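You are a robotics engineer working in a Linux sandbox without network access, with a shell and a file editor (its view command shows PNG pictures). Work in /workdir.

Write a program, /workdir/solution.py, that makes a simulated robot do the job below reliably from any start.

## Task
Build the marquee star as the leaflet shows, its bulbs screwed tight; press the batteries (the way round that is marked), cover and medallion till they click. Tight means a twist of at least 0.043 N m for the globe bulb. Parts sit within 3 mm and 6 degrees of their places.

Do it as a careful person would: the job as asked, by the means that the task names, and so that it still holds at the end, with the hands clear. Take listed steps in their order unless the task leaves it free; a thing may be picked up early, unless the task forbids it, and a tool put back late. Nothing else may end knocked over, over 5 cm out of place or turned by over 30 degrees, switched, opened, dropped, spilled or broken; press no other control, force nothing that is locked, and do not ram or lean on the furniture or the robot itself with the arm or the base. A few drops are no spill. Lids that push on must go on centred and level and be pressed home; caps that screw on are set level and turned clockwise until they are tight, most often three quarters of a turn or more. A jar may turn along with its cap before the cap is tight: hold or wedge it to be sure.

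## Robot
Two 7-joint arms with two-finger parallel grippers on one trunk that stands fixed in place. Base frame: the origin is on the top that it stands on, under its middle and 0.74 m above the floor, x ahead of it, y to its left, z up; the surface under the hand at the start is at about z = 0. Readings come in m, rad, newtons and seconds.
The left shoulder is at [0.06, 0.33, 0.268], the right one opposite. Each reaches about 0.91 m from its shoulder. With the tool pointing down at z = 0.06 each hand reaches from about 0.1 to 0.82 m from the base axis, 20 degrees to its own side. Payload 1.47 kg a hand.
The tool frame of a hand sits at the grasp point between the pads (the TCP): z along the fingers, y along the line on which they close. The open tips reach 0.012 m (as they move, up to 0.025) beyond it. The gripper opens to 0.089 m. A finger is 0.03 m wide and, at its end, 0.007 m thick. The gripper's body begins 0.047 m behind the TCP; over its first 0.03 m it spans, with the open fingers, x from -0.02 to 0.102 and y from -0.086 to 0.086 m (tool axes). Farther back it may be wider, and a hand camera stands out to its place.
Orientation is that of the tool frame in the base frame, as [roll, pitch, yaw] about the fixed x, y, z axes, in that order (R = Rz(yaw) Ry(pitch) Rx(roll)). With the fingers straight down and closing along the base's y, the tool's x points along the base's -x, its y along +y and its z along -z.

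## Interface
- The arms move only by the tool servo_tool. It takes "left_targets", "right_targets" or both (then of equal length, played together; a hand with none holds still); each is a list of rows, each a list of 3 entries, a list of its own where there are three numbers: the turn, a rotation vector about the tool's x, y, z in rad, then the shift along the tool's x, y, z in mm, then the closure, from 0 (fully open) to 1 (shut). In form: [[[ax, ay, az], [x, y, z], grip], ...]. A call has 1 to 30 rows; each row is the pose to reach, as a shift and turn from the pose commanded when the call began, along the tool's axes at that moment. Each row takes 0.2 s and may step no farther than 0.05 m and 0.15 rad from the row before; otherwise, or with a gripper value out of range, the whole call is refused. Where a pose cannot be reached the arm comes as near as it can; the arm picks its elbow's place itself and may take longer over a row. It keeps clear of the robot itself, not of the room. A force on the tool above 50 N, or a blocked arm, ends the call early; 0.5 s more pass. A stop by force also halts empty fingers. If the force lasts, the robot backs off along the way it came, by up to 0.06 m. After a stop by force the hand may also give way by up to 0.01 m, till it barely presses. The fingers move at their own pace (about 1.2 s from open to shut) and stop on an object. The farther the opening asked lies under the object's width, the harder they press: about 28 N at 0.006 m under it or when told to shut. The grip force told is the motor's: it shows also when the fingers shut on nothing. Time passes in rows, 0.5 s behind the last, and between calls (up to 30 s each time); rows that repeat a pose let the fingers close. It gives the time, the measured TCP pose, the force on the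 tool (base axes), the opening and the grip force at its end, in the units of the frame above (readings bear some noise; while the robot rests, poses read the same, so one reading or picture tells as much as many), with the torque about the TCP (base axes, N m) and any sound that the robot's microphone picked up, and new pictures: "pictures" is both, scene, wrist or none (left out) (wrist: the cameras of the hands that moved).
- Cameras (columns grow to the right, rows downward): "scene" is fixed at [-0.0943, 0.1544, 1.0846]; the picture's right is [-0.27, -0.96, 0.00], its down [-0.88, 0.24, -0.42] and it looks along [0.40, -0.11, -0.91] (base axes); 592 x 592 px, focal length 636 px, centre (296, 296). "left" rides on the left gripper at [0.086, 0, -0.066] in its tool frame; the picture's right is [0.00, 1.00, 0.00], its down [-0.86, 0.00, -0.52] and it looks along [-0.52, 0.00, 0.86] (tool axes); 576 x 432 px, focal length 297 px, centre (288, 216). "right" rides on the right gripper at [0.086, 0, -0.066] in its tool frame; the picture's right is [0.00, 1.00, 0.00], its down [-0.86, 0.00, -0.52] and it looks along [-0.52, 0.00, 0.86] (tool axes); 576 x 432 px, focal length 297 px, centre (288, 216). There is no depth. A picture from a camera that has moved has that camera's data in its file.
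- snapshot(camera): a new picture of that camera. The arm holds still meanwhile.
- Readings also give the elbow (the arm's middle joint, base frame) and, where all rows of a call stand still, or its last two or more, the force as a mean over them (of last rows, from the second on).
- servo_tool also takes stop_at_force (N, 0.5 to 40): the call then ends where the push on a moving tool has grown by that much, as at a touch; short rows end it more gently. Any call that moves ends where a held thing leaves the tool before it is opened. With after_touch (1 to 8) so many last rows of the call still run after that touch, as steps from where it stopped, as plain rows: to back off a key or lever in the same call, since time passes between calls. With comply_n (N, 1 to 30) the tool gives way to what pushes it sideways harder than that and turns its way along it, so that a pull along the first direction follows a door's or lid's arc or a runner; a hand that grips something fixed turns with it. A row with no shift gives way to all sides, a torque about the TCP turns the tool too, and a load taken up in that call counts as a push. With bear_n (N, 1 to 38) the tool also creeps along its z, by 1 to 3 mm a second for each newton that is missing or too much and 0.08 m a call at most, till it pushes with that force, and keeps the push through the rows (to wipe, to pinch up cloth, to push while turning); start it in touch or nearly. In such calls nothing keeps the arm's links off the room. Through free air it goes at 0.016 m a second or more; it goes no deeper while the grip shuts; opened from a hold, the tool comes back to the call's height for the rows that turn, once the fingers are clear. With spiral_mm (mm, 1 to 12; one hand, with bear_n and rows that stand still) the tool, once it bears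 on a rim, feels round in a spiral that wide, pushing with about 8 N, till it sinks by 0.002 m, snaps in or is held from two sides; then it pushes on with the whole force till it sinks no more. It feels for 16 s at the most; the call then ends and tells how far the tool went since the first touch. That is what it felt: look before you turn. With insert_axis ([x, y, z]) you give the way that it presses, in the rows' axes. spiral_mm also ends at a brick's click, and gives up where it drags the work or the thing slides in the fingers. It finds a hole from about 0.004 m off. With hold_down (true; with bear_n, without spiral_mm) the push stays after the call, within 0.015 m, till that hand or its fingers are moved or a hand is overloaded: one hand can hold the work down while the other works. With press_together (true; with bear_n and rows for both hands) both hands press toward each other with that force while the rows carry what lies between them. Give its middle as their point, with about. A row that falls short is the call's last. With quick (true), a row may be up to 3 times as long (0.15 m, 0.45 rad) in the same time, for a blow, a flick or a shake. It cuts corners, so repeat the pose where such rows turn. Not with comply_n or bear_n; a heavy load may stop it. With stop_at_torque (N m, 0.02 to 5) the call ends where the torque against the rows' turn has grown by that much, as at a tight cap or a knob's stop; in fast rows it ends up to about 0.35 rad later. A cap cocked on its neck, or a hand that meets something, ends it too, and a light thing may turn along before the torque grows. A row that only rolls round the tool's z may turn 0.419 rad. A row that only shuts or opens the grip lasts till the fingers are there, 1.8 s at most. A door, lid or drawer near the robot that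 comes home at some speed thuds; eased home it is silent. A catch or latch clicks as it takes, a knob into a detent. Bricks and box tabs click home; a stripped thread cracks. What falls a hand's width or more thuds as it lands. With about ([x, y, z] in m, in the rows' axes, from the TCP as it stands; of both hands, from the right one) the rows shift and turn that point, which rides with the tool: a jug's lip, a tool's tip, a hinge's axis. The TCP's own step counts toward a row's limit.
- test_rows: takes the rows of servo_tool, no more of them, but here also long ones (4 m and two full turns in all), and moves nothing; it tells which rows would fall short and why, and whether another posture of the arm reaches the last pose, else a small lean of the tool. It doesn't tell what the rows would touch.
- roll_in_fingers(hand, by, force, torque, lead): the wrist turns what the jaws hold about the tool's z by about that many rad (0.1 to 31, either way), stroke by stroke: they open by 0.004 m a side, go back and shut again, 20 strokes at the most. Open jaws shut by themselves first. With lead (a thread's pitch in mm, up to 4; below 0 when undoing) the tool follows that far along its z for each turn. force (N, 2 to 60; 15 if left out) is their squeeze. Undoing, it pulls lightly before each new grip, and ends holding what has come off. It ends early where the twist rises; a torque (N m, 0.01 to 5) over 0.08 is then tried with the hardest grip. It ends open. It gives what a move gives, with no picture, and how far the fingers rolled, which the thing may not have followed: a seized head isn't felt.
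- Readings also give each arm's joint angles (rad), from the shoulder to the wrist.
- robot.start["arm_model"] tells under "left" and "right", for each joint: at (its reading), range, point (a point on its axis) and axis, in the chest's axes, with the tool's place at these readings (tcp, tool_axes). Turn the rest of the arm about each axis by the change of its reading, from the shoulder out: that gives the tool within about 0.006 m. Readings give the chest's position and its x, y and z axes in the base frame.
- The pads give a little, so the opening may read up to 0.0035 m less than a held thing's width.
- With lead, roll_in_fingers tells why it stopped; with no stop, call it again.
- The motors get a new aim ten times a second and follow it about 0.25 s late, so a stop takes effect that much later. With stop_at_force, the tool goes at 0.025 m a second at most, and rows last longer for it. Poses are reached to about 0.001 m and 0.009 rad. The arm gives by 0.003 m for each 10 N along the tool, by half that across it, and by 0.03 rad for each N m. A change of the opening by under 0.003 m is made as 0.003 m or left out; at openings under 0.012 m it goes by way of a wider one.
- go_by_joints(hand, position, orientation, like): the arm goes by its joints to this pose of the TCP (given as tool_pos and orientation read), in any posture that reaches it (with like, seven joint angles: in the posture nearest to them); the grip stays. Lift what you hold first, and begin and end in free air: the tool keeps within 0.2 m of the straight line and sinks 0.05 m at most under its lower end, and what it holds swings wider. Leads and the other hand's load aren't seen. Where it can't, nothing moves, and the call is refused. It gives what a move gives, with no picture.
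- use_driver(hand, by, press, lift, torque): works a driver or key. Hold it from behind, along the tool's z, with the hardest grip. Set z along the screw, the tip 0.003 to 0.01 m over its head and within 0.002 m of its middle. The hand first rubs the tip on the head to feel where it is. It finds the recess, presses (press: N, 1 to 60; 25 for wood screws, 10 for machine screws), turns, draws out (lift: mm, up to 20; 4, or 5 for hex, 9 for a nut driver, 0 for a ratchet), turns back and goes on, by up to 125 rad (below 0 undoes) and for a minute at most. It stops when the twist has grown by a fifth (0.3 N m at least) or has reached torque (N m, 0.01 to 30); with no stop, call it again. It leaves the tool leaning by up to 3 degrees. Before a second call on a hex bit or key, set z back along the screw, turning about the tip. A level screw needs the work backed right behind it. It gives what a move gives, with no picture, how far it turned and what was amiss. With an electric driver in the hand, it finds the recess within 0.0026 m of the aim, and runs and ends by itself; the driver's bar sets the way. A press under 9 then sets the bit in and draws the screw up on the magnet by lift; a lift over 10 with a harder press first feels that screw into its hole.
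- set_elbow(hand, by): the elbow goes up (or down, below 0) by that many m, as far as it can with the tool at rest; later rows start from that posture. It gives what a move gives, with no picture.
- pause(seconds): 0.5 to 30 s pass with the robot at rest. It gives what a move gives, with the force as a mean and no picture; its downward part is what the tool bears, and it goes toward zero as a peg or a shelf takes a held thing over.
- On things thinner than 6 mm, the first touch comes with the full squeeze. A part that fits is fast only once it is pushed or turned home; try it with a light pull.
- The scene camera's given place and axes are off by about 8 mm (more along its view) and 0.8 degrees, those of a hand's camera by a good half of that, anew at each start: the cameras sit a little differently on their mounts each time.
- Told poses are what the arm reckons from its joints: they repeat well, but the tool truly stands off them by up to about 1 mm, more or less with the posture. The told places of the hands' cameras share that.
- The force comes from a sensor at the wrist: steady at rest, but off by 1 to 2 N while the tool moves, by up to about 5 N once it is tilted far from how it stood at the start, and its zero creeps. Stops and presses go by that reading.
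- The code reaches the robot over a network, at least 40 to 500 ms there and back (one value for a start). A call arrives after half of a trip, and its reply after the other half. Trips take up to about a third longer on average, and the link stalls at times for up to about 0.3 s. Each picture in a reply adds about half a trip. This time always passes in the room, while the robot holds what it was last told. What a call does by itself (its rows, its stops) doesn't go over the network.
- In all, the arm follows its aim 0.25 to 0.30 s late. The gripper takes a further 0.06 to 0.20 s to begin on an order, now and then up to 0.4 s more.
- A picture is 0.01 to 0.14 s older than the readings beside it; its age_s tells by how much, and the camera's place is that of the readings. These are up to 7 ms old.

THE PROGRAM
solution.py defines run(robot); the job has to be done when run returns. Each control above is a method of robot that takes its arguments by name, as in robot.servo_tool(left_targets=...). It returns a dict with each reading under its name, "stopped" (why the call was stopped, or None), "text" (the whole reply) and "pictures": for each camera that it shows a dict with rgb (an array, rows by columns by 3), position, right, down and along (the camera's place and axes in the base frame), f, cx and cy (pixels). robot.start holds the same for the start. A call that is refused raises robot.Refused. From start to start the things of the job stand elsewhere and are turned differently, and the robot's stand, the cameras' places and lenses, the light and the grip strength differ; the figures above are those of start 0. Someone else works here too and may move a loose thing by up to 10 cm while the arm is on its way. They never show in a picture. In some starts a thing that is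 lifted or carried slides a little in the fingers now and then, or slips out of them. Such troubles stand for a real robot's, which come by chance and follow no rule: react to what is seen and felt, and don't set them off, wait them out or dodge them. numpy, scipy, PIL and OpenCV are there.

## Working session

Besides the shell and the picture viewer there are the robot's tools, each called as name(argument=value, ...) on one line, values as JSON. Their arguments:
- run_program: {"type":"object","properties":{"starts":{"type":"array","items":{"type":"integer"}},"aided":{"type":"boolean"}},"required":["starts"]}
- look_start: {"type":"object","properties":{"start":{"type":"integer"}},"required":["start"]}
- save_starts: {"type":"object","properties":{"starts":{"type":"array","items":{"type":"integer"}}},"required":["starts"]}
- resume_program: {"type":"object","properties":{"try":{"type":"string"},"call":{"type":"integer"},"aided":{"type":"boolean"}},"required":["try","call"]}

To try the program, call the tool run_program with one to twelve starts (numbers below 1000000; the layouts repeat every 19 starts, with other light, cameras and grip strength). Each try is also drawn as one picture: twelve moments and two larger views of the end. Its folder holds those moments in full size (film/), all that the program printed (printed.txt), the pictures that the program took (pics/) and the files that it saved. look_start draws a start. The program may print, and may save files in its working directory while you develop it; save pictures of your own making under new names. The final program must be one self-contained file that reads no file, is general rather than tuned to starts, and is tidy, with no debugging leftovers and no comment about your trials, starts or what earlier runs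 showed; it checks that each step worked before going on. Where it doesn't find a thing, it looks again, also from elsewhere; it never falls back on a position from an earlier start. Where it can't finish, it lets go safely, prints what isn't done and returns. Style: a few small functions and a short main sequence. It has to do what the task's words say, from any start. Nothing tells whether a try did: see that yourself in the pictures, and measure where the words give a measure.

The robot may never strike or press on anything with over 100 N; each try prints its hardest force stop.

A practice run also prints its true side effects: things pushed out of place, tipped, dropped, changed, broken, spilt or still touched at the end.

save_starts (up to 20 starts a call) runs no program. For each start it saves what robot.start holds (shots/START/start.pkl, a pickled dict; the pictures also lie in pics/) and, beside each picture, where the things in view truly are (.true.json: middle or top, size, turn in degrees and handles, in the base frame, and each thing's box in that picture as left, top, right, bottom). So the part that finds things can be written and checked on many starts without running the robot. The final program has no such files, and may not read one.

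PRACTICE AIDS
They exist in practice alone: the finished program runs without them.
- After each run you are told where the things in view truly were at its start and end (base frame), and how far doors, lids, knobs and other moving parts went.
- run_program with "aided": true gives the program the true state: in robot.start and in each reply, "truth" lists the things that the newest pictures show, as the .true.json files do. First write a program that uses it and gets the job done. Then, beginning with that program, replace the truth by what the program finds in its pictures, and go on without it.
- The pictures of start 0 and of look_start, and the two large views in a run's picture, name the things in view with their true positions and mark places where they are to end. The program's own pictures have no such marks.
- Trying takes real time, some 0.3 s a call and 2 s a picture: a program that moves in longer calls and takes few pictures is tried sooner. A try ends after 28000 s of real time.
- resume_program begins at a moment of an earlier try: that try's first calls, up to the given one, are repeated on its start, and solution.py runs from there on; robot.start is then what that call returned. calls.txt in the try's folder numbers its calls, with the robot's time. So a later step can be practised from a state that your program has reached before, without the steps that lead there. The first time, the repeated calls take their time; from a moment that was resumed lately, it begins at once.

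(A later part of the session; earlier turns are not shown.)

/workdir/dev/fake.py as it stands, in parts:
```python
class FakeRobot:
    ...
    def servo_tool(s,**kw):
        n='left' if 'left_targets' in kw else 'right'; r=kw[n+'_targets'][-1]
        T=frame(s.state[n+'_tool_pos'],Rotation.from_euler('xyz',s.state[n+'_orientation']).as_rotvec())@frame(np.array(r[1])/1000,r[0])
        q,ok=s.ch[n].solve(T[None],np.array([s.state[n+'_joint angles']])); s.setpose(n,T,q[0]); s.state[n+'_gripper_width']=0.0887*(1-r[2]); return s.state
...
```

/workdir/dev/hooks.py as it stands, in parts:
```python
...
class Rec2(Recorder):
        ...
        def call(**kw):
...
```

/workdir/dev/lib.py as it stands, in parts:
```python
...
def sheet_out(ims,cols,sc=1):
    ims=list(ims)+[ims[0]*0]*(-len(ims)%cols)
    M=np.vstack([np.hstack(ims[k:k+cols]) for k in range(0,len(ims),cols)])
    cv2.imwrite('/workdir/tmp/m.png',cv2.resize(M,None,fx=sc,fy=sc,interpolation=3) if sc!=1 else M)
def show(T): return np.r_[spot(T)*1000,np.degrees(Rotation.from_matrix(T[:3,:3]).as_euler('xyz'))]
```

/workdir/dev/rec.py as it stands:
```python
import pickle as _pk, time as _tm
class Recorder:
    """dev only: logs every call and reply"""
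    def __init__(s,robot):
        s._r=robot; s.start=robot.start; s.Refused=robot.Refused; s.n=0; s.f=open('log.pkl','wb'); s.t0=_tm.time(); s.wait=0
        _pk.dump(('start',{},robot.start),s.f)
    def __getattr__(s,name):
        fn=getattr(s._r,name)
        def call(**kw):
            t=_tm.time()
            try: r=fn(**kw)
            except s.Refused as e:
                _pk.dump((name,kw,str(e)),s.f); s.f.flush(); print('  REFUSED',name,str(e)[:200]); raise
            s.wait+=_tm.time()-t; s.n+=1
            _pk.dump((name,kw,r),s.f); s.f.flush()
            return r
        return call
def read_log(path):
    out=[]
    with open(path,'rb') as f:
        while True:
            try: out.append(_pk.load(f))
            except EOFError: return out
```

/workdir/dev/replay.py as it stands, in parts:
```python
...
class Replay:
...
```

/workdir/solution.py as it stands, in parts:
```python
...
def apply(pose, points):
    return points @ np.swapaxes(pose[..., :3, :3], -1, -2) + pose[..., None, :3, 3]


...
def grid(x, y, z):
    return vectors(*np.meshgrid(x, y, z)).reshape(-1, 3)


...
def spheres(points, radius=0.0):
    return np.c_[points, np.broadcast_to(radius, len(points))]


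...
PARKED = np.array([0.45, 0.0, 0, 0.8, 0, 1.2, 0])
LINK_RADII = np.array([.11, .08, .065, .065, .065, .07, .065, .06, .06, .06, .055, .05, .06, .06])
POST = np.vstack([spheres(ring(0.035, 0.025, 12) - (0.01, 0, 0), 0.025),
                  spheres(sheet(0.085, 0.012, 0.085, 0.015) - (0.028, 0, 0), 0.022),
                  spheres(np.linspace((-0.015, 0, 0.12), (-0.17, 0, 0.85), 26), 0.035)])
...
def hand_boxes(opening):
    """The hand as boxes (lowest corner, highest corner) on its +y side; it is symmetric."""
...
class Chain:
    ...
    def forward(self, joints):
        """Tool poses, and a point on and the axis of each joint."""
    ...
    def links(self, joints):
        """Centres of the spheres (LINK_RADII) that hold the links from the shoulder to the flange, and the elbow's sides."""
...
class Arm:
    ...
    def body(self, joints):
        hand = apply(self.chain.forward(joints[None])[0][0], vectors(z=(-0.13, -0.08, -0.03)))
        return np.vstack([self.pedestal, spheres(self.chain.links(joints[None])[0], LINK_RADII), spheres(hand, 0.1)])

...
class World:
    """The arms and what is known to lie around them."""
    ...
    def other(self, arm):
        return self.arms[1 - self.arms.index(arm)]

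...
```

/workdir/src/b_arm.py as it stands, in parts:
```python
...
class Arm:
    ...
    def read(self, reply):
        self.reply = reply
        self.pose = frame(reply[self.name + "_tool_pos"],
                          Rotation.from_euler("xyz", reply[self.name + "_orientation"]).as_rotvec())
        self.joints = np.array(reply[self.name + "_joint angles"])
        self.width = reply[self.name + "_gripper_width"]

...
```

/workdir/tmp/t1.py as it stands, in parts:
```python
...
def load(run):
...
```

```bash
cd /workdir && cat > tmp/d.sh <<'E'
#!/bin/bash
# compact log
sed -e 's/ row [0-9]* ([a-z]* hand): the \([a-z]*\) .*/ STOP \1/' -e "s/[{}']//g" -e 's/stop_at_//g' -e 's/  */ /g' -e 's/-0\. /0 /g' -e 's/ 0\. / 0 /g' -e 's/ True//' runs/$1/dev.txt | awk -v a=${2:-0} -v b=${3:-99999} '$1>=a && $1<=b' | cut -c1-150
E
chmod +x tmp/d.sh; tmp/d.sh 011_start0 108
```

```text
108 205 hold cover sup 0.78 change [-0.3 0.2 0.1 0 0.5 -0.1] err 0/0/0
108 205 see shell sup 1.00 [332.4 170.6 0 0. 0 0.4] moved 0.2 err 0/-0/0
111 211 hold cover sup 0.83 change [-0.1 0.1 -0.1 0 -0.3 0 ] err 1/-0/0
111 211 see shell sup 1.00 [332.4 170.6 0 0. 0 0.4] moved 0.1 err 0/0/0
113 216 l force: 3 z 36.5 w 57.6 F 0.0 -0.2 0.4 Tz 0.01 q7 2.10 STOP force
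113 216 lower: over seat -0.5
118 224 l force: 3 z 50.3 w 0.0 F -0.2 0.1 0.8 Tz 0.0 q7 2.10 STOP force
119 227 l bear_n: 10 z 48.9 w 0.0 F -4.4 2.8 11.6 Tz -0.02 q7 2.10 heard: snap
119 227 MOUNTED cover
120 228 == fit_face
120 228 choose face [331.3 474.7 0 ] (left, 14, tilt 0) 0.3s
124 236 see face sup 1.00 [334.2 477.2 0 0. 0 58.9] moved 3.8 err 0/-1/-0
127 242 gripped w 25.6
132 248 hold face sup 0.89 change [-1. 0.2 0 -0.2 0.2 -0.2] err 1/0/0
132 248 see shell sup 1.00 [332.2 171.5 0 0. 0 0.3] moved 1.0 err 1/0/0
135 252 hold face sup 0.92 change [ 0.9 -0.2 -0.2 0 0 0 ] err 1/0/0
135 252 see shell sup 0.64 [332.3 171.1 0 0. 0 0.3] moved 0.4 err 0/0/0
137 257 l force: 3 z 58.6 w 25.6 F -0.3 0.2 -0.7 Tz -0.01 q7 -1.57 STOP force
137 257 lower: over seat 0.1
139 260 MOUNTED face
139 260 == fit_bulb
139 260 == stand_bulb
139 260 choose bulb [ 114.5 -160.9 19.8] (left, 3, tilt 30) 2.8s
143 268 see bulb sup 0.61 [ 116.1 -160.2 18.7 0 80.1 -148.5] moved 18.2 err 0/4/158/33
143 268 choose bulb [ 116.1 -160.2 18.7] None 1.1s
143 268 choose bulb [ 478.5 -280.9 17.7] (right, 3, tilt 30) 1.6s
150 283 see bulb sup 0.83 [ 478.5 -281.2 18.7 180. 66.2 75.6] moved 2.6 err 1/-1/-158/-1
153 289 gripped w 39.2
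158 298 hold bulb sup 0.87 change [-1.1 -0.7 -0.2 0.8 2.4 -0.3] err 1/0/0/2
158 298 see holder sup 1.00 [ 381.9 -103.9 0 0. 0 90.2] moved 1.7 err 1/-1/-180
161 302 hold bulb sup 0.89 change [ 0 0 0.1 0.2 1.9 -0.2] err 1/0/0/-0
161 302 see holder sup 1.00 [ 381.9 -103.9 0 0. 0 90.2] moved 0.0 err 1/-1/-180
164 304 hold bulb sup 0.93 change [-0.2 0.1 -0.2 -0.2 -0.8 0 ] err 1/0/0/-2
164 304 see holder sup 1.00 [ 381.8 -104. 0 0. 0 90.2] moved 0.1 err 1/-1/-180
166 309 r force: 3 z 56.7 w 39.2 F 0.0 -0.2 0.5 Tz -0.01 q7 0.56 STOP force
166 309 lower: over seat 0.8
168 312 choose bulb [ 352.5 -170.9 46.8] (right, 4, tilt 0) 0.2s
174 319 see bulb sup 0.94 [ 351.6 -170.3 46. 180. 0 180. ] moved 31.3 err 1/-0/0/0
174 319 choose bulb [ 351.6 -170.3 46. ] (right, 4, tilt 0) 0.2s
178 323 see bulb sup 0.98 [ 351.3 -170.3 45.9 180. 0 180. ] moved 0.3 err 1/-0/0/0
181 329 gripped w 39.2
186 335 hold bulb sup 0.89 change [ 0.5 -0.8 0 0.9 1.6 0.1] err 0/-1/0/2
186 335 see shell sup 1.00 [332. 170.9 0 0. 0 0.2] moved 0.4 err 0/-0/0
189 340 hold bulb sup 0.90 change [-0.7 0.4 0.2 -0.9 0.1 0 ] err 1/-1/0/-1
189 340 see shell sup 0.81 [331.8 170.8 0 0. 0 0.2] moved 0.3 err 0/0/0
191 345 r force: 3 z 82.4 w 39.2 F 0.2 -0.1 0.5 Tz -0.02 q7 2.15 STOP force
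191 345 lower: over seat -0.9
192 346 r bear_n: 3, torque: 0.08 z 82.2 w 39.2 F 1.2 -1.0 2.8 Tz -0.01 q7 2.85 
197 358 r bear_n: 3, torque: 0.08 z 80.1 w 39.6 F 0.0 -0.4 0.4 Tz -0.01 q7 2.60 
202 369 r bear_n: 3, torque: 0.08 z 78.8 w 39.6 F -1.3 -0.3 3.0 Tz -0.01 q7 2.60 
207 380 r bear_n: 3, torque: 0.08 z 76.6 w 39.6 F -0.3 -1.0 2.7 Tz 0.0 q7 2.61 
212 392 r bear_n: 3, torque: 0.08 z 73.9 w 39.6 F 1.0 -1.4 3.0 Tz -0.01 q7 2.61 
217 404 r bear_n: 3, torque: 0.08 z 71.5 w 39.6 F -0.8 -0.8 3.1 Tz -0.02 q7 2.61 
222 414 r bear_n: 3, torque: 0.08 z 69.3 w 39.6 F 0.3 -0.7 3.2 Tz -0.01 q7 1.82 
223 420 r bear_n: 3, torque: 0.08 z 69.0 w 39.6 F -0.2 -0.5 2.8 Tz -0.01 q7 2.47 
228 433 r bear_n: 3, torque: 0.08 z 67.6 w 39.6 F -0.8 -1.0 2.9 Tz 0.0 q7 0.52 
229 439 r bear_n: 3, torque: 0.08 z 67.1 w 39.6 F 1.6 -1.2 2.7 Tz 0.02 q7 1.16 
230 444 r bear_n: 3, torque: 0.08 z 67.2 w 39.6 F 0.4 1.7 0.6 Tz -0.09 q7 1.49 STOP torque
230 444 MOUNTED bulb
232 447 == fit_bulb
232 447 == stand_bulb
232 447 choose bulb [ 116.1 -160.2 18.7] None 1.1s
232 447 choose bulb [388.6 29.8 18.6] None 0.7s
232 447 choose bulb [ 175. -316.6 21. ] (left, 17, tilt 41) 1.0s
241 463 see bulb sup 0.82 [ 175.2 -316. 18.5 180. 67.4 87.5] moved 2.9 err 1/-1/-159/0
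243 467 SETBACK in close_on : the left hand did not get there: None
243 467 == clear_hands
247 476 == survey
277 532 parts leaflet 536 194 0; shell 334 168 0; holder 383 -103 0; battery rest 192 -35 0; medallion 594 -132 0; bulb 392 24 18; bulb 115 -161 20; b
277 532 == fit_bulb
277 532 == stand_bulb
277 532 choose bulb [392.4 23.8 18. ] None 0.4s
277 532 choose bulb [ 114.6 -160.8 19.8] (left, 3, tilt 30) 2.0s
283 563 see bulb sup 0.66 [ 116.2 -160.3 18.7 -180. 88.6 30.8] moved 11.3 err 1/2/158/22
283 563 choose bulb [ 116.2 -160.3 18.7] None 1.2s
283 563 choose bulb [ 293.4 -358.6 20.2] (right, 3, tilt 30) 1.7s
290 580 see bulb sup 0.85 [ 293.6 -358.5 19. 180. 66. 62.3] moved 3.8 err 1/-1/157/-1
293 586 gripped w 39.2
298 593 hold bulb sup 0.48 change [-6.1 -0.2 9.8 6.2 -0.4 -1.8] err 12/-5/0/0
298 593 see holder sup 1.00 [ 381.8 -104. 0 0. 0 90.2] moved 1.5 err 1/-1/-180
302 600 hold bulb sup 0.62 change [ 0.2 0.3 -5.2 1.6 11.3 -0.7] err 7/-1/0/10
302 600 see holder sup 1.00 [ 381.7 -104.2 0 0. 0 90.2] moved 0.2 err 1/-1/-180
308 609 hold bulb sup 0.89 change [ 2.5 0.1 -4. -1. 2.5 0.8] err 2/1/0/-7
308 609 see holder sup 0.92 [ 381.3 -105.2 0 0. 0 90.1] moved 1.1 err 1/-1/-180
311 613 hold bulb sup 0.94 change [-0.5 0.2 0.2 0 -0.8 0 ] err 3/1/-11/-12
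311 613 see holder sup 0.87 [ 381.5 -105.5 0 0. 0 90.1] moved 0.4 err 1/-1/-180
313 616 r force: 3 z 65.9 w 38.9 F -0.2 0.3 0.5 Tz 0.0 q7 -0.22 STOP force
313 616 lower: over seat 13.6
317 620 hold bulb sup 0.90 change [-0.1 -0.3 0 0.2 0.1 -0.1] err 2/1/-119/-12
317 620 see holder sup 0.96 [ 381.2 -105.4 0 0. 0 90.1] moved 0.4 err 1/-1/-180
320 624 hold bulb sup 0.89 change [ 0.2 0.4 0.1 -0.3 -0.3 0 ] err 2/1/24/-12
320 624 see holder sup 0.87 [ 381.6 -105.4 0 0. 0 90.2] moved 0.3 err 1/-1/-180
322 628 r force: 3 z 65.7 w 38.9 F 0.0 -0.1 0.6 Tz -0.02 q7 -0.23 STOP force
322 628 lower: over seat 13.1
326 631 hold bulb sup 0.90 change [ 0.4 0 -0.1 0.2 -0.2 -0.1] err 3/1/-58/-12
326 631 see holder sup 0.93 [ 381.4 -105.3 0 0. 0 90.1] moved 0.2 err 1/-1/-180
329 635 hold bulb sup 0.89 change [ 0.1 0 0.1 -0.1 -0.2 0 ] err 2/1/-92/-11
329 635 see holder sup 0.72 [ 381.6 -105.5 0 0. 0 90.1] moved 0.3 err 1/-1/-180
331 638 r force: 3 z 66.0 w 38.9 F 0.0 0.3 0.5 Tz -0.03 q7 -0.24 STOP force
331 638 lower: over seat 13.0
335 642 hold bulb sup 0.90 change [-0.1 -0.3 0.1 0.1 0.2 -0.1] err 2/1/-123/-11
335 642 see holder sup 0.98 [ 381.2 -105.1 0 0. 0 90.1] moved 0.6 err 1/-1/-180
338 646 hold bulb sup 0.89 change [-0.2 0 -0.3 -0.2 -0.5 0 ] err 3/1/18/-10
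338 646 see holder sup 0.87 [ 381.5 -105.4 0 0. 0 90.1] moved 0.4 err 1/-1/-180
340 650 r force: 3 z 66.0 w 38.9 F -0.5 0.6 0.5 Tz 0.0 q7 -0.24 STOP force
340 650 lower: over seat 13.1
341 651 SETBACK in stand_bulb : the bulb does not go into its place
341 651 == clear_hands
348 666 r force: 3 z 47.5 w 38.0 F 0.0 0.4 0.7 Tz -0.01 q7 -0.06 STOP force
348 666 lower: over seat -0.4
350 669 END real 791 cpu 81
```

```bash
cd /workdir && for s in 2 4 6; do echo "--- $s"; grep -n -B5 -A1 SETBACK runs/011_start$s/dev.txt | cut -d: -f2- | sed -e 's/^[0-9]*-//' -e 's/  */ /g' | cut -c1-170; done; grep "hold bulb\|see bulb" runs/011_start[246]/dev.txt | sed -e 's/.*start//' -e 's/  */ /g' -e 's/\[.*\]//' | awk '{printf "%s | ", $0}' | sed 's/.dev.txt//g; s/ bulb//g; s/True//g; s/change//g; s/sup//g'
```

```text
--- 2
 18} z 48.7 w 0.0 F -1.8 -7.3 18.1 Tz 0.03 q7 1.04 heard: snap
117 212 MOUNTED cover
118 213 == fit_face
118 213 choose face [229.3 560.3 0. ] ('left', 63, 'tilt 0') 0.4s
125 226 see face True sup 1.00 [229.4 562.6 0. 0. 0. -2.3] moved 2.3 err 0/-1/-0
128 232 SETBACK in close_on : missed the face
128 232 == clear_hands
--- 4
142 266 see shell True sup 1.00 [198.1 147.8 0. 0. 0. -93.5] moved 0.6 err 1/0/-1
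145 271 hold cover sup 0.91 change [ 0.3 -0.3 0.2 0. -0. -0.1] err 1/0/89
145 271 see shell True sup 0.58 [198.4 148.1 0. 0. 0. -93.5] moved 0.4 err 0/-0/-0
 3} z 53.5 w 58.0 F -0.4 0.1 0.6 Tz 0.02 q7 -2.49 row 3 (left hand): the force on the tool changed by as much as was asked; t
 over seat 13.4
148 276 SETBACK in fit_cover : the cover does not go into its place
148 276 == clear_hands
-
247 503 choose bulb [380.9 41.6 18.9] None 1.5s
247 503 choose bulb [248.9 -84.3 19.1] None 0.5s
247 503 choose bulb [ 497.2 -260. 19.4] None 0.8s
247 503 choose bulb [ 170.9 -290.7 18.4] ('right', 4, 'tilt 36') 0.9s
250 511 see bulb True sup 0.88 [ 171.5 -289.6 19.3 180. 66.5 -51.4] moved 4.8 err 1/-1/159/-1
252 515 SETBACK in close_on : the right hand did not get there: None
252 515 == clear_hands
--- 6
206 339 hold bulb sup 0.60 change [ 1.4 -0.1 -2.1 -0.2 1.3 0.1] err 13/-2/164/-15
206 339 see holder True sup 0.21 [ 383.3 -103.8 0. 0. 0. 89.7] moved 3.3 err 2/-1/180
209 344 hold bulb sup 0.59 change [-1.5 -0.1 -5. -1. 10.5 0.6] err 8/3/164/-7
209 344 see holder True sup 0.01 [ 383.2 -104.1 0. 0. 0. 90.1] moved 0.4 err 1/-1/-180
 4} z 79.0 w 39.0 F 0.2 2.2 1.0 Tz -0.01 q7 0.52 row 2 (left hand): the force on the tool changed by as much as was asked; t
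211 349 SETBACK in stand_bulb : the left hand did not get there: stopped in row 2 (left hand): the force on the tool changed by as much as was asked; the commanded pose n
211 349 == clear_hands
-
323 532 hold bulb sup 0.86 change [ 0.1 0.2 -0.5 0. -0. 0. ] err 3/-2/159/-21
323 532 see shell True sup 1.00 [335.9 160.5 0. 0. 0. -0.2] moved 0.2 err 1/0/-0
 3} z 85.2 w 38.4 F 2.5 0.8 0.2 Tz -0.01 q7 0.12 row 11 (right hand): the force on the tool changed by as much as was asked;
 over seat 3.0
 3, 'stop_at_torque': 0.08} z 80.0 w 38.4 F 0.9 -0.2 2.3 Tz 0.03 q7 2.69 
330 549 SETBACK in fit_bulb : the bulb is not in its socket
330 549 == clear_hands
2:185 357 see   0.76  moved 2.6 err 1/-1/-159/-1 | 2:192 370 hold  0.85   err 1/0/0/2 | 2:195 376 hold  0.81   err 2/-0/0/-2 | 2:202 388 see   0.94  moved 62.8 err 1/-1/0/0 | 2:205 390 see   0.96  moved 0.3 err 1/-1/0/0 | 2:212 402 hold  0.90   err 1/-1/0/1 | 2:215 407 hold  0.94   err 0/-0/0/-1 | 2:266 529 see   0.72  moved 3.2 err 2/-1/-157/1 | 2:275 543 hold  0.82   err 0/-1/0/0 | 2:278 547 hold  0.75   err 1/-1/0/-2 | 2:285 558 see   1.00  moved 1.2 err 1/-1/0/0 | 2:292 573 hold  0.75   err 1/-0/0/2 | 2:295 577 hold  0.70   err 1/-1/0/-2 | 2:332 679 see   0.62  moved 6.6 err 1/0/-158/12 | 2:340 691 hold  0.85   err 2/-0/48/-7 | 2:343 695 hold  0.85   err 1/-0/0/-5 | 2:346 697 hold  0.97   err 2/0/0/-3 | 2:349 699 hold  0.95   err 1/-0/0/-2 | 2:359 718 see   1.00  moved 47.9 err 2/-1/98/-11 | 2:363 727 see   1.00  moved 1.2 err 1/-1/98/-11 | 2:371 740 hold  0.87   err 0/-1/-96/-3 | 2:374 744 hold  0.89   err 0/-1/0/-0 | 2:377 746 hold  0.93   err 1/-1/0/-2 | 4:247 503 see   0.65  moved 11.5 err 2/3/-157/21 | 4:250 511 see   0.88  moved 4.8 err 1/-1/159/-1 | 6:154 267 see   0.76  moved 2.6 err 1/-2/158/-2 | 6:164 281 hold  0.74   err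 2/2/0/-0 | 6:167 285 hold  0.79   err 1/0/0/2 | 6:170 289 hold  0.67   err 3/-2/0/-5 | 6:173 292 hold  0.65   err 6/-4/0/-2 | 6:176 296 hold  0.72   err 8/-3/0/1 | 6:179 300 hold  0.69   err 8/-3/0/-1 | 6:185 308 hold  0.72   err 7/-3/0/8 | 6:188 315 hold  0.83   err 7/-2/0/-8 | 6:191 317 hold  0.85   err 8/3/0/1 | 6:194 321 hold  0.80   err 16/-1/-4/-16 | 6:197 326 hold  0.72   err 16/-2/49/-16 | 6:206 339 hold  0.60   err 13/-2/164/-15 | 6:209 344 hold  0.59   err 8/3/164/-7 | 6:263 453 see   0.81  moved 1.5 err 1/-2/-54/-4 | 6:273 467 hold  0.56   err 5/-4/0/-1 | 6:276 473 hold  0.81   err 4/-3/0/-1 | 6:279 475 hold  0.88   err 3/-2/0/1 | 6:282 477 hold  0.98   err 2/-2/0/1 | 6:285 479 hold  0.95   err 1/-1/0/-2 | 6:288 481 hold  0.94   err 1/-1/0/-3 | 6:299 499 see   0.98  moved 79.0 err 3/-1/134/-17 | 6:303 503 see   1.00  moved 0.6 err 3/-2/134/-17 | 6:311 515 hold  0.72   err 3/-1/74/-8 | 6:314 521 hold  0.86   err 3/-1/-8/-21 | 6:320 528 hold  0.76   err 3/-2/161/-21 | 6:323 532 hold  0.86   err 3/-2/159/-21 | 
```

```bash
cd /workdir && cat > tmp/v.py <<'E'
import cv2,numpy as np,sys,glob
# v.py cols scale run:call[:tag] ...
cols,sc=int(sys.argv[1]),float(sys.argv[2]); ims=[]
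for a in sys.argv[3:]:
    p=a.split(':'); f=sorted(glob.glob('/workdir/runs/%s/v%03d_%s*.jpg'%(p[0],int(p[1]),p[2] if len(p)>2 else '')))[0]
    im=cv2.imread(f)
    if sc>0: im=im[230:760,290:860]
    im=cv2.resize(im,None,fx=abs(sc),fy=abs(sc),interpolation=3); cv2.putText(im,a,(4,16),0,.5,(0,255,255),1); ims.append(im)
ims+=[ims[0]*0]*(-len(ims)%cols)
cv2.imwrite('/workdir/tmp/m.png',np.vstack([np.hstack(ims[k:k+cols]) for k in range(0,len(ims),cols)]))
E
python tmp/v.py 3 0.8 011_start0:{143,283,290,298:held,311:held,161:held}
```

```text
(no output)
```

View /workdir/tmp/m.png

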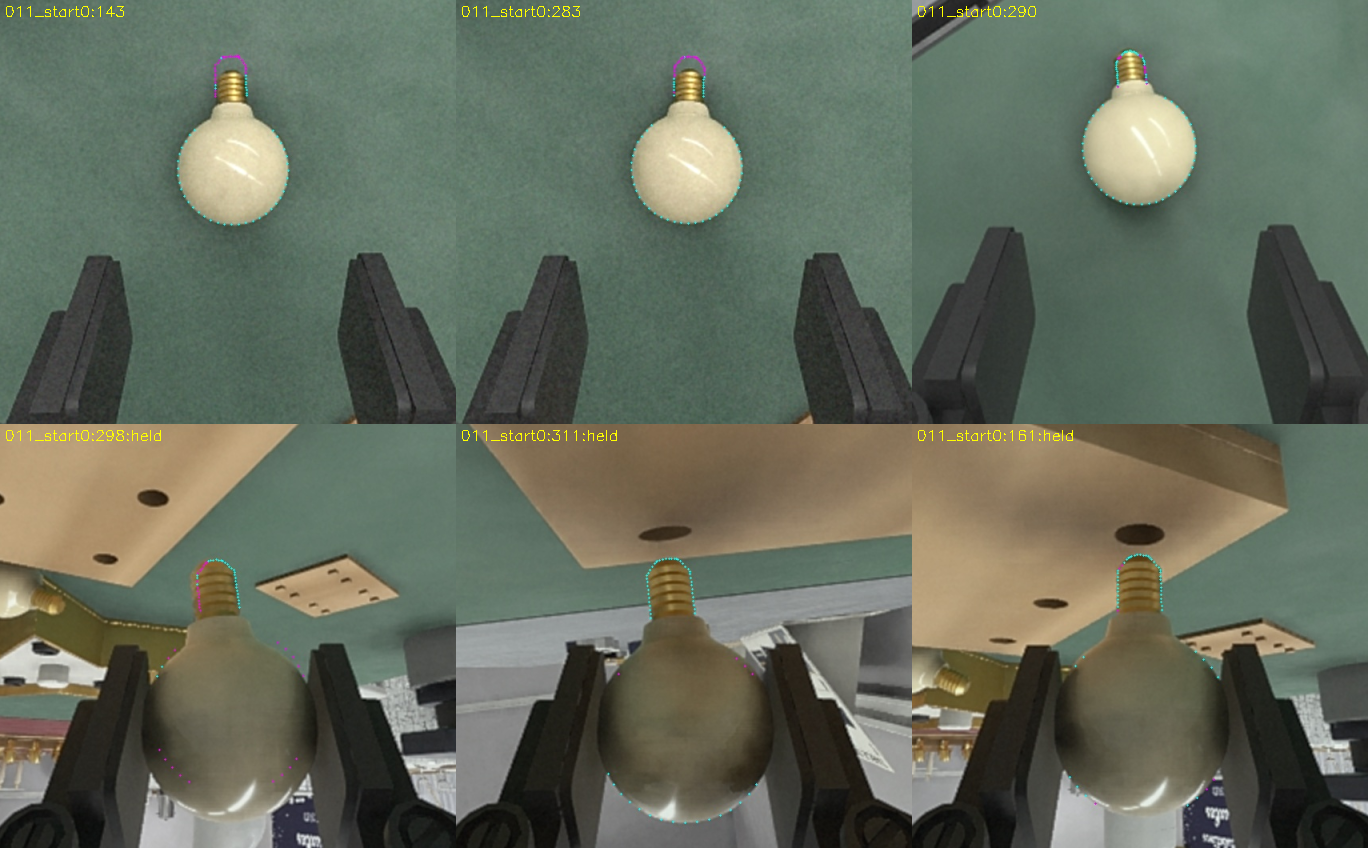

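```bash
cd /workdir && python tmp/v.py 3 0.8 011_start6:{164:held,173:held,194:held,303,311:held,320:held} 011_start2:{363,371:held,215:held}
```

```text
(no output)
```

View /workdir/tmp/m.png

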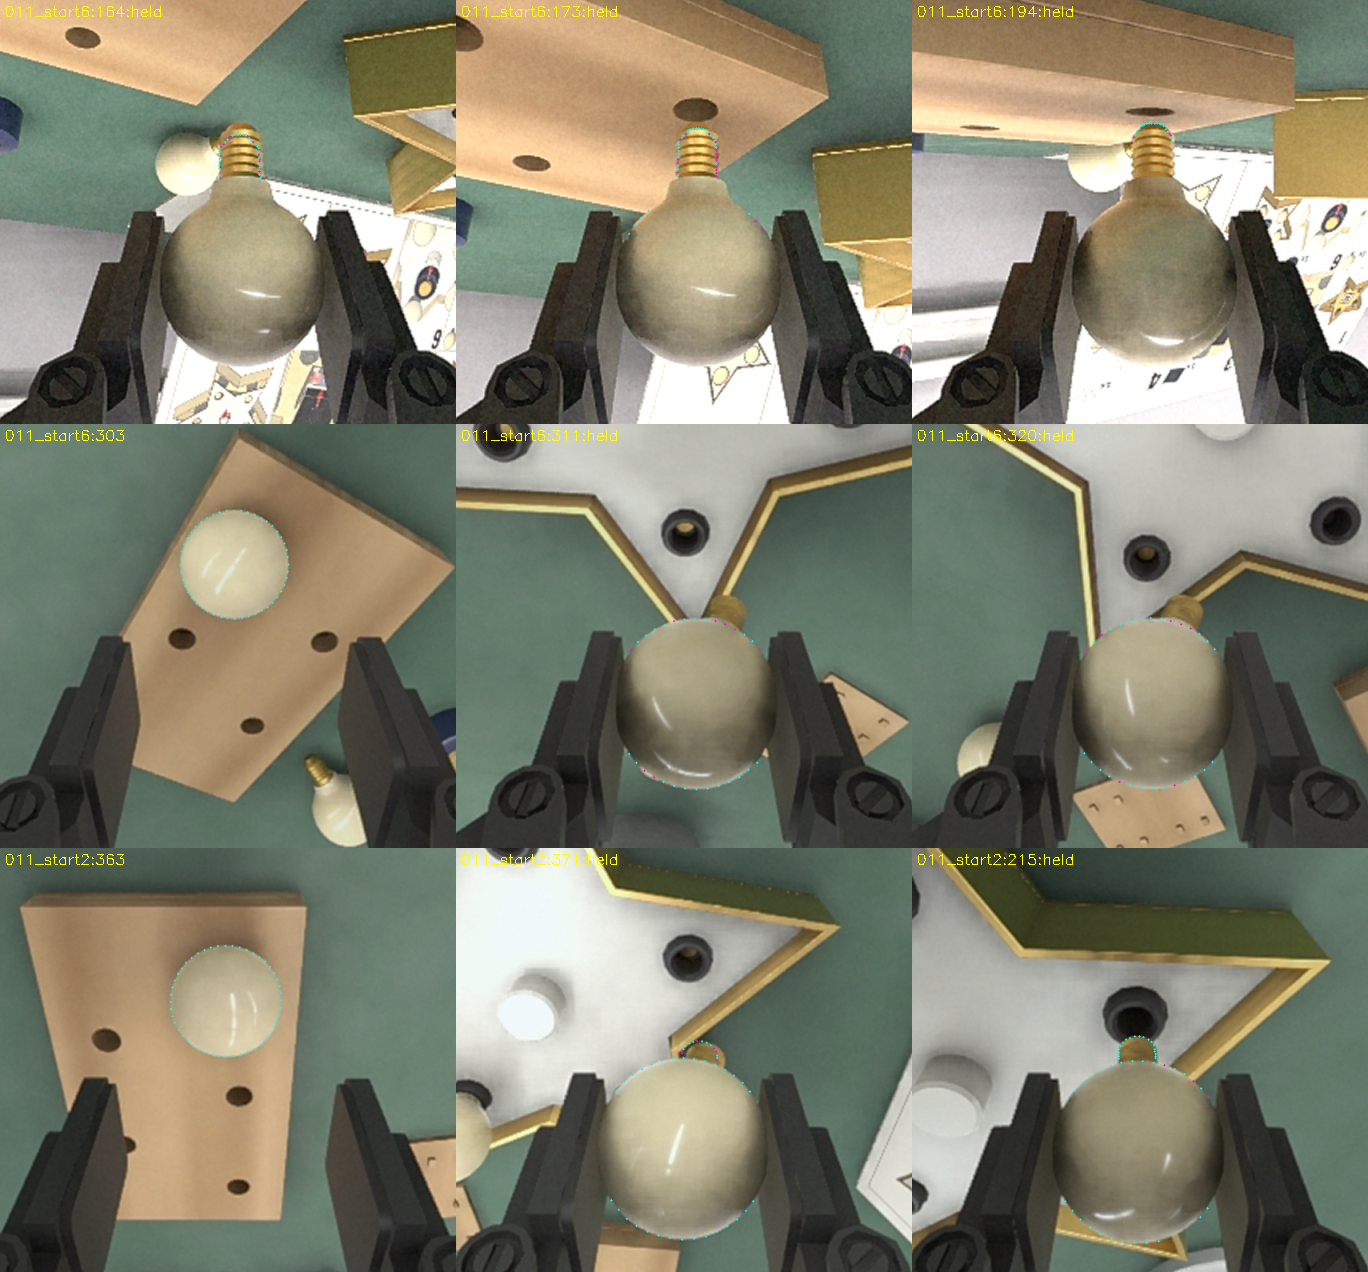

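```bash
cd /workdir && cat > tmp/c.py <<'E'
import sys,numpy as np
exec(open('/workdir/dev/rec.py').read())
np.set_printoptions(precision=2,suppress=True,linewidth=200)
L=read_log('/workdir/runs/%s/log.pkl'%sys.argv[1]); n=0
a,b=int(sys.argv[2]),int(sys.argv[3])
for name,kw,r in L[1:]:
    if not isinstance(r,str): n+=1
    if a<=n<=b:
        if isinstance(r,str): print('REF',name,{k:(np.round(v,3) if k!='hand' else v) for k,v in kw.items()},r); continue
        if name=='snapshot': print(n,'snap'); continue
        h=kw.get('hand') or ('left' if 'left_targets' in kw else 'right'); t=kw.get(h+'_targets')
        std=('time','left_','right_','chest','right joints','left joints')
        print(n,h[0],name[:5],(len(t),np.r_[t[-1][0],t[-1][1],t[-1][2]].round(2).tolist()) if t else '',(np.array(r[h+'_tool_pos'])*1000).round(1).tolist(),'w',r[h+'_gripper_width'],'q',np.round(r[h+'_joint angles'],2).tolist(),*[l[:200] for l in r['text'].split('\n') if not l.startswith(std)])
E
python tmp/c.py 011_start0 239 243; python tmp/c.py 011_start4 249 252; python tmp/c.py 011_start2 126 128; grep -n -B3 REFUSED runs/011_start2/dev.txt | cut -c1-120;  python tmp/c.py 011_start2 420 422; tmp/d.sh 011_start4 95 112; tmp/d.sh 011_start2 340 352 | grep lower
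python - <<'E'
import pickle
s=pickle.load(open('/workdir/shots/0/start.pkl','rb')); print(s['arm_model']['left']['range'])
E
```

```text
239 l go_by  [172.1, -184.7, 124.1] w 0.054 q [0.33, 0.3, 1.09, 2.34, 1.42, 0.06, -1.7]
240 l go_by  [189.0, -262.7, 84.1] w 0.054 q [0.66, 0.58, 0.78, 2.08, 1.09, -0.02, -1.7]
241 snap
242 l servo (2, [-0.03, 0.0, 0.04, -2.0, -2.12, 26.47, 0.4]) [186.6, -279.2, 63.0] w 0.054 q [0.72, 0.67, 0.73, 2.01, 1.03, -0.0, -1.7]
243 l servo (9, [-0.0, 0.0, -0.0, -0.0, 0.0, 45.0, 0.4]) [181.4, -295.4, 43.0] w 0.054 q [0.77, 0.76, 0.71, 1.94, 1.0, -0.04, -1.7] left hand out of reach, approached as far as the arm can: row 6 (row 6: the arm would meet the robot's body; short by 0.003 m and 0.0 rad)
249 r go_by  [206.5, -323.6, 87.1] w 0.0536 q [0.36, -0.51, -0.75, 2.9, -0.05, 1.19, -2.59]
250 snap
251 r servo (2, [-0.09, 0.0, 0.12, 1.06, -3.8, 24.68, 0.4]) [193.3, -316.6, 67.8] w 0.0536 q [0.28, -0.54, -0.78, 2.99, -0.05, 1.1, -2.52]
252 r servo (9, [0.0, -0.0, 0.0, 0.0, 0.0, 45.0, 0.4]) [183.6, -304.6, 46.6] w 0.0536 q [0.32, -0.48, -0.8, 3.05, -0.03, 0.99, -2.55] right hand out of reach, approached as far as the arm can: row 6 (row 6: the arm would meet the robot's body; short by 0.004 m and 0.0 rad)
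126 l servo (2, [0.0, -0.0, 0.0, 2.3, 0.04, 25.0, 0.55]) [230.3, 563.1, 75.7] w 0.0405 q [-0.92, -0.32, -0.03, 2.87, -0.01, 0.6, 0.59]
127 l servo (9, [-0.0, 0.0, -0.0, 0.0, 0.0, 45.0, 0.55]) [230.0, 562.8, 30.5] w 0.0405 q [-0.91, -0.14, -0.03, 2.89, -0.0, 0.39, 0.59]
128 l servo (1, [0.0, 0.0, -0.0, 0.0, 0.0, 0.0, 1.0]) [230.0, 562.7, 30.5] w 0.0 q [-0.91, -0.14, -0.03, 2.89, -0.0, 0.39, 0.59]
174-416  843 choose bulb [  83.1 -192.2   21.1] None 0.5s
175-416  843 == shift_one
176-416  843 choose bulb [ 28.1 124.2  18.7] ('right', 43, 'tilt 0') 0.5s
177:420  850 REFUSED go_by_joints it found no way there; nothing moved
420 r go_by  [318.3, -1.5, 315.6] w 0.0519 q [0.91, -0.2, -0.0, 2.0, -0.0, 1.35, 0.09]
REF go_by_joints {'hand': 'right', 'position': array([0.03, 0.12, 0.24]), 'like': array([ 0.67, -0.1 ,  0.94,  2.06,  0.09,  1.14, -1.25]), 'orientation': array([3.14, 0.  , 2.82])} it found no way there; nothing moved
421 l servo (1, [0.0, -0.0, 0.0, 0.0, 0.0, 0.0, 0.38]) [510.7, 113.4, 821.6] w 0.0552 q [0.25, 0.0, 0.2, 0.79, 0.0, 1.21, 2.3]
422 l servo (1, [0.0, -0.0, 0.0, 0.0, 0.0, 0.0, 0.38]) [510.7, 113.4, 821.6] w 0.0552 q [0.25, 0.0, 0.2, 0.79, 0.0, 1.21, 2.3]
 95 196 == fit_cover
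 95 196 choose cover [ 142.7 -162.2 0 ] (left, 1, tilt 14) 0.3s
103 208 see cover sup 0.63 [ 143.6 -159.4 0 0. 0 33.1] moved 47.4 err 3/0/-90
103 208 choose cover [ 143.6 -159.4 0 ] (left, 1, tilt 14) 0.3s
107 216 see cover sup 0.42 [ 140.7 -158.6 0 0. 0 32.2] moved 3.1 err 5/0/89
110 223 gripped w 58.0
351 703 lower: over seat -0.4
[[-3.05433, 3.05433], [-2.02458, 2.05949], [-3.05433, 3.05433], [-0.05236, 3.15905], [-3.05433, 3.05433], [-1.65806, 3.10669], [-3.05433, 3.05433]]
```

```bash
cd /workdir && grep parts runs/011_start2/dev.txt | cut -c1-100;  python tmp/v.py 3 0.8 011_start4:{103,107} 011_start4:$(ls runs/011_start4/*cover.jpg | sed -n 3p | sed 's/.*v\([0-9]*\)_.*/\1/'); grep "see cover" runs/011*/dev.txt | sed 's/  */ /g' | cut -c6-130
```

```text
 46   71 parts True leaflet 493 317 0; shell 294 239 0; face 229 560 0; holder 328 -56 0; battery re
161  293 parts True leaflet 493 317 0; shell 298 239 0; face 241 657 0; holder 329 -56 0; battery re
011_start0/dev.txt:100 192 see cover True sup 0.83 [ 249.1 -186.1 0. 0. 0. 21.8] moved 1.2 err 0/0/-0
011_start2/dev.txt: 98 177 see cover True sup 0.07 [201.1 -95.1 0. 0. 0. 146.5] moved 2.1 err 3/0/-0
011_start4/dev.txt:103 208 see cover True sup 0.63 [ 143.6 -159.4 0. 0. 0. 33.1] moved 47.4 err 3/0/-90
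011_start4/dev.txt:107 216 see cover True sup 0.42 [ 140.7 -158.6 0. 0. 0. 32.2] moved 3.1 err 5/0/89
011_start4/dev.txt:197 398 see cover True sup 0.17 [361.1 208.3 0. 0. 0. 133.9] moved 2.3 err 2/0/1
011_start6/dev.txt:101 176 see cover False sup 0.44 [156.6 156.5 0. 0. 0. 56.9] moved 0.0 err 2/0/-0
011_start6/dev.txt:103 178 see cover True sup 0.56 [156.3 156. 0. 0. 0. 59.6] moved 1.5 err 1/0/3
011_start6/dev.txt:106 181 see cover True sup 0.56 [155.4 156.4 0. 0. 0. 57.1] moved 1.6 err 1/0/0
```

View /workdir/tmp/m.png

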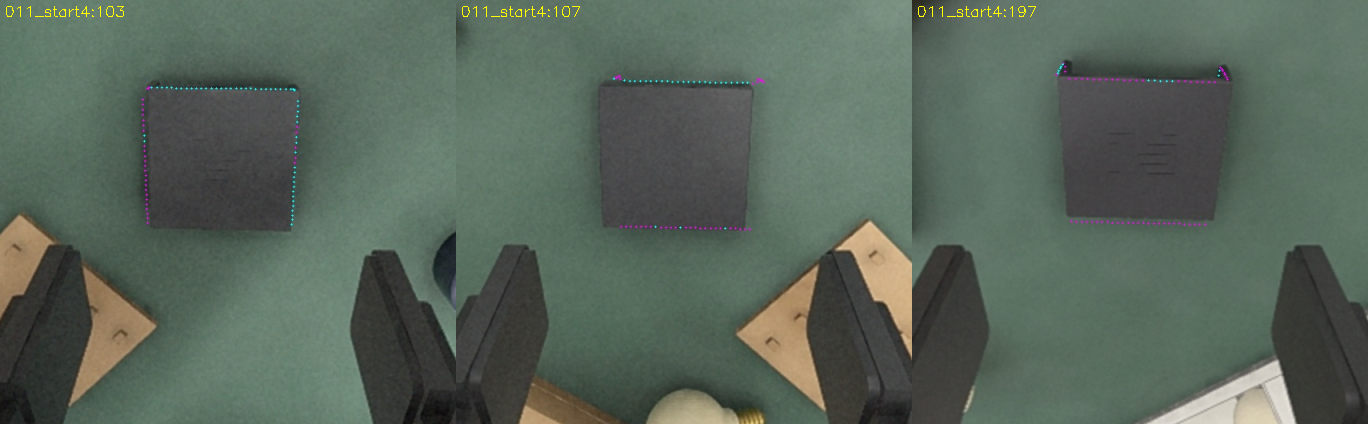

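```bash
cd /workdir && export OMP_NUM_THREADS=1 OPENBLAS_NUM_THREADS=1; cat > tmp/t13.py <<'E'
exec(open('/workdir/dev/lib.py').read()); exec(open('/workdir/dev/replay.py').read())
def gaps(w,arm,q):
    q=np.array(q)[None]; T=arm.chain.forward(q)[0]; B=np.array([[0,0,-1,9.]]); o=w.other(arm)
    out={}
    for name,ob in dict(post=POST,other=o.body(PARKED),own=arm.pedestal,upper=spheres(arm.chain.links(q)[0][:3],LINK_RADII[:3])).items():
        L=arm.chain.links(q)[0]; g=(cdist(L,ob[:,:3])-ob[:,3]-LINK_RADII[:,None]).min(1)[2:]
        pts=apply(T[0],np.vstack([grid(*(np.linspace(a,b,6) for a,b in box.T)) for box in np.concatenate([hand_boxes(.054),hand_boxes(.054)*(1,-1,1)])]))
        h=(cdist(pts,ob[:,:3])-ob[:,3]).min(1).reshape(14,-1).min(1)
        print('  ',name,'links',(g*1000).round(),'hand',(np.minimum(h[:7],h[7:])*1000).round())
r=Replay('runs/011_start0'); w=World(r); gaps(w,w.arms[0],[0.77, 0.76, 0.71, 1.94, 1.0, -0.04, -1.7]); print()
r=Replay('runs/011_start4'); w=World(r); gaps(w,w.arms[1],[0.32, -0.48, -0.8, 3.05, -0.03, 0.99, -2.55]); print()
r=Replay('runs/011_start2'); w=World(r); gaps(w,w.arms[1],[ 0.67, -0.1 ,  0.94,  2.06,  0.09,  1.14, -1.25])
E
python tmp/t13.py; grep -rn "test_rows" dev tmp/*.py runs/*/solution.py 2>/dev/null | head -3
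```

```text
   post links [206. 204. 217. 173. 148. 133. 126. 130. 178. 180. 164. 279.] hand [260. 249. 234. 195. 197. 159. 224.]
   other links [396. 342. 294. 252. 224. 167. 109.  58.  63.  76. 261. 346.] hand [27. 32. 29. 26. 31. 42. 17.]
   own links [ 29. 103. 178. 183. 213. 255. 300. 351. 444. 427. 192. 192.] hand [543. 531. 518. 485. 483. 438. 509.]
   upper links [-130.  -56.   19.   32.   78.  137.  197.  261.  372.  344.   42.   42.] hand [546. 530. 514. 462. 463. 391. 456.]

   post links [275. 291. 306. 310. 326. 345. 362. 380. 334. 369. 370. 257.] hand [267. 275. 280. 284. 281. 297. 241.]
   other links [501. 506. 521. 514. 526. 544. 565. 577. 566. 588. 595. 458.] hand [537. 542. 539. 535. 528. 532. 486.]
   own links [ 29. 103. 178. 113.  66.  35.  27.  51.  73.  97. 192. 192.] hand [27. 28. 23. 18. 22. 28. 32.]
   upper links [-130.  -56.   19.  -42.  -59.  -34.  -28.   -4.   43.   53.   42.   42.] hand [121. 109.  97.  66.  53.  31.  10.]

   post links [236. 232. 228. 160. 106.  61.  31.  33.  69.  79. 268. 211.] hand [69. 64. 55. 40. 53. 50. 84.]
   other links [447. 425. 412. 339. 276. 215. 150.  90.  77.  68. 414. 430.] hand [63. 56. 44. 29. 42. 45. 72.]
   own links [ 29. 103. 178. 175. 198. 234. 276. 325. 362. 379. 192. 192.] hand [362. 357. 346. 331. 339. 332. 378.]
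   upper links [-130.  -56.   19.   24.   65.  122.  181.  244.  307.  323.   42.   42.] hand [308. 302. 291. 276. 284. 277. 323.]
```

```bash
cd /workdir && cat > solution.py <<'E'
def run(robot):
    for rows in ([[[0,0,0],[0,0,50],0.5]], [[[0,0,0],[0,0,100],0.5],[[0,0,0],[360,120,200],0.5]], [[[0,0,0],[-600,0,100],0.5]]):
        r=robot.test_rows(left_targets=rows); print({k:v for k,v in r.items()})
    r=robot.servo_tool(left_targets=[[[0,0,0],[-50*k,0,0],0.] for k in range(1,14)]); print({k:v for k,v in r.items() if not k.startswith(('left_','right_','chest','text'))})
E
```

```text
(no output)
```

run_program(starts=[1], aided=true)

```text
start 1: the program ran to its end; ended at 2 s after 4 calls; force stops 0; side effects: none; picture: runs/012_start1/film.png
truly, at the start (base frame, m): star shell middle [0.296, -0.151, 0.021], turned -91.0 degrees; star face middle [0.213, 0.129, 0.01], turned -97.0 degrees; battery middle [0.218, -0.355, 0.011], turned -88.0 degrees; battery middle [0.264, -0.353, 0.011], turned 92.0 degrees; battery cover middle [0.207, -0.472, 0.008], turned -132.0 degrees; globe bulb middle [0.498, -0.33, 0.016], turned -107.0 degrees; globe bulb middle [0.214, -0.641, 0.016], turned -72.0 degrees; globe bulb middle [0.522, -0.465, 0.016], turned 122.0 degrees; globe bulb middle [0.412, -0.372, 0.036], turned -90.0 degrees; globe bulb middle [0.517, -0.41, 0.016], turned -157.0 degrees; medallion middle [0.324, -0.552, 0.013], turned 28.0 degrees; leaflet middle [0.555, -0.021, 0.133], turned -87.0 degrees; bulb holder middle [0.382, -0.405, 0.01], turned -90.0 degrees; battery rest middle [0.241, -0.354, 0.004], turned -88.0 degrees; zero-shaped numeral middle [0.25, -1.057, 0.008], turned -85.0 degrees
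truly, at the end (base frame, m): star shell middle [0.296, -0.151, 0.021], turned -91.0 degrees; star face middle [0.213, 0.129, 0.01], turned -97.0 degrees; battery middle [0.218, -0.355, 0.011], turned -88.0 degrees; battery middle [0.264, -0.353, 0.011], turned 92.0 degrees; battery cover middle [0.207, -0.472, 0.008], turned -132.0 degrees; globe bulb middle [0.498, -0.33, 0.016], turned -107.0 degrees; globe bulb middle [0.214, -0.641, 0.016], turned -72.0 degrees; globe bulb middle [0.522, -0.465, 0.016], turned 122.0 degrees; globe bulb middle [0.412, -0.372, 0.036], turned -90.0 degrees; globe bulb middle [0.517, -0.41, 0.016], turned -157.0 degrees; medallion middle [0.324, -0.552, 0.013], turned 28.0 degrees; leaflet middle [0.578, -0.022, 0.133], turned -86.0 degrees; zero-shaped numeral middle [0.25, -1.057, 0.008], turned -85.0 degrees
yaw': -90.0, 'tilt': 0, 'foot_top_z': [0.0, 0.019]}, {'name': 'battery rest', 'centre': [0.241, -0.354, 0.004], 'size': [0.07, 0.08, 0.007], 'yaw': -88.0, 'tilt': 0, 'foot_top_z': [0.0, 0.007]}, {'name': 'zero-shaped numeral', 'centre': [0.25, -1.057, 0.008], 'size': [0.036, 0.016, 0.065], 'yaw': -85.0, 'tilt': 90, 'foot_top_z': [0.0, 0.016]}], 'pictures': {}}
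{'stopped': None, 'time': 2.4, 'left hand out of reach, approached as far as the arm can': 'row 4 (row 4: the arm is stretched; short by 0.052 m and 0.0 rad)', "left joints allow a turn about the tool's z of": [0.524, -5.585], 'head pan, tilt': [-0.386, 1.107], 'truth': [{'name': 'star shell', 'centre': [0.296, -0.151, 0.021], 'size': [0.257, 0.244, 0.042], 'yaw': -91.0, 'tilt': 0, 'foot_top_z': [0.0, 0.042]}, {'name': 'star face', 'centre': [0.213, 0.129, 0.01], 'size': [0.238, 0.226, 0.019], 'yaw': -97.0, 'tilt': 0, 'foot_top_z': [0.0, 0.019]}, {'name': 'battery', 'centre': [0.218, -0.355, 0.011], 'size': [0.05, 0.014, 0.014], 'yaw': -88.0, 'tilt': 9, 'foot_top_z': [0.003, 0.019]}, {'name': 'battery', 'centre': [0.264, -0.353, 0.011], 'size': [0.05, 0.014, 0.014], 'yaw': 92.0, 'tilt': 9, 'foot_top_z': [0.003, 0.019]}, {'name': 'battery cover', 'centre': [0.207, -0.472, 0.008], 'size': [0.058, 0.058, 0.016], 'yaw': -132.0, 'tilt': 0, 'foot_top_z': [0.0, 0.016]}, {'name': 'globe bulb', 'centre': [0.498, -0.33, 0.016], 'size': [0.04, 0.04, 0.06], 'yaw': -107.0, 'tilt': 67, 'foot_top_z': [-0.017, 0.049]}, {'name': 'globe bulb', 'centre': [0.214, -0.641, 0.016], 'size': [0.04, 0.04, 0.06], 'yaw': -72.0, 'tilt': 67, 'foot_top_z': [-0.017, 0.049]}, {'name': 'globe bulb', 'centre': [0.522, -0.465, 0.016], 'size': [0.04, 0.04, 0.06], 'yaw': 122.0, 'tilt': 67, 'foot_top_z': [-0.017, 0.049]}, {'name': 'globe bulb', 'centre': [0.412, -0.372, 0.036], 'size': [0.04, 0.04, 0.06], 'yaw': -90.0, 'tilt': 0, 'foot_top_z': [0.006, 0.066]}, {'name': 'globe bulb', 'centre': [0.517, -0.41, 0.016], 'size': [0.04, 0.04, 0.06], 'yaw': -157.0, 'tilt': 67, 'foot_top_z': [-0.017, 0.049]}, {'name': 'medallion', 'centre': [0.324, -0.552, 0.013], 'size': [0.042, 0.042, 0.025], 'yaw': 28.0, 'tilt': 0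, 'foot_top_z': [0.0, 0.025]}, {'name': 'leaflet', 'centre': [0.578, -0.022, 0.133], 'size': [0.42, 0.193, 0.265], 'yaw': -86.0, 'tilt': 0, 'foot_top_z': [0.0, 0.265]}, {'name': 'zero-shaped numeral', 'centre': [0.25, -1.057, 0.008], 'size': [0.036, 0.016, 0.065], 'yaw': -85.0, 'tilt': 90, 'foot_top_z': [0.0, 0.016]}], 'pictures': {}}
```

```bash
cd /workdir && sed "s/, 'truth'.*//" runs/012_start1/printed.txt | cut -c1-700; python - <<'E'
import glob,json,pickle
exec(open('/workdir/dev/rec.py').read())
std={'star shell','star face','battery','battery cover','globe bulb','medallion','leaflet','bulb holder','battery rest'}
seen=set()
for f in sorted(glob.glob('/workdir/shots/*/pics/*.true.json')):
    d=json.load(open(f)); d=d if isinstance(d,list) else d.get('things',d)
    for t in d:
        if isinstance(t,dict) and t['name'] not in std: seen.add((f.split('/')[3],t['name'],tuple(t.get('centre',()))))
for f in sorted(glob.glob('/workdir/runs/009*/log.pkl')):
    for _,_,r in read_log(f):
        if isinstance(r,dict):
            for t in r.get('truth',[]):
                if t['name'] not in std: seen.add((f.split('/')[3],t['name'],tuple(t['centre'])))
print(*sorted(seen),sep='\n'); print(len(glob.glob('/workdir/shots/*')))
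E
```

```text
{'stopped': None, 'text': 'every row is in reach', 'every row is in reach': ''
{'stopped': None, 'text': 'every row is in reach', 'every row is in reach': ''
{'stopped': None, 'text': 'left hand would fall short: row 1 (row 1: the arm is stretched; short by 0.445 m and 0.0 rad; no clear posture reaches the last pose from here)', 'left hand would fall short': 'row 1 (row 1: the arm is stretched; short by 0.445 m and 0.0 rad; no clear posture reaches the last pose from here)'
{'stopped': None, 'time': 2.4, 'left hand out of reach, approached as far as the arm can': 'row 4 (row 4: the arm is stretched; short by 0.052 m and 0.0 rad)', "left joints allow a turn about the tool's z of": [0.524, -5.585], 'head pan, tilt': [-0.386, 1.107]
('009_start1', 'zero-shaped numeral', (0.25, -1.057, 0.008))
('1', 'zero-shaped numeral', (0.25, -1.057, 0.008))
19
```

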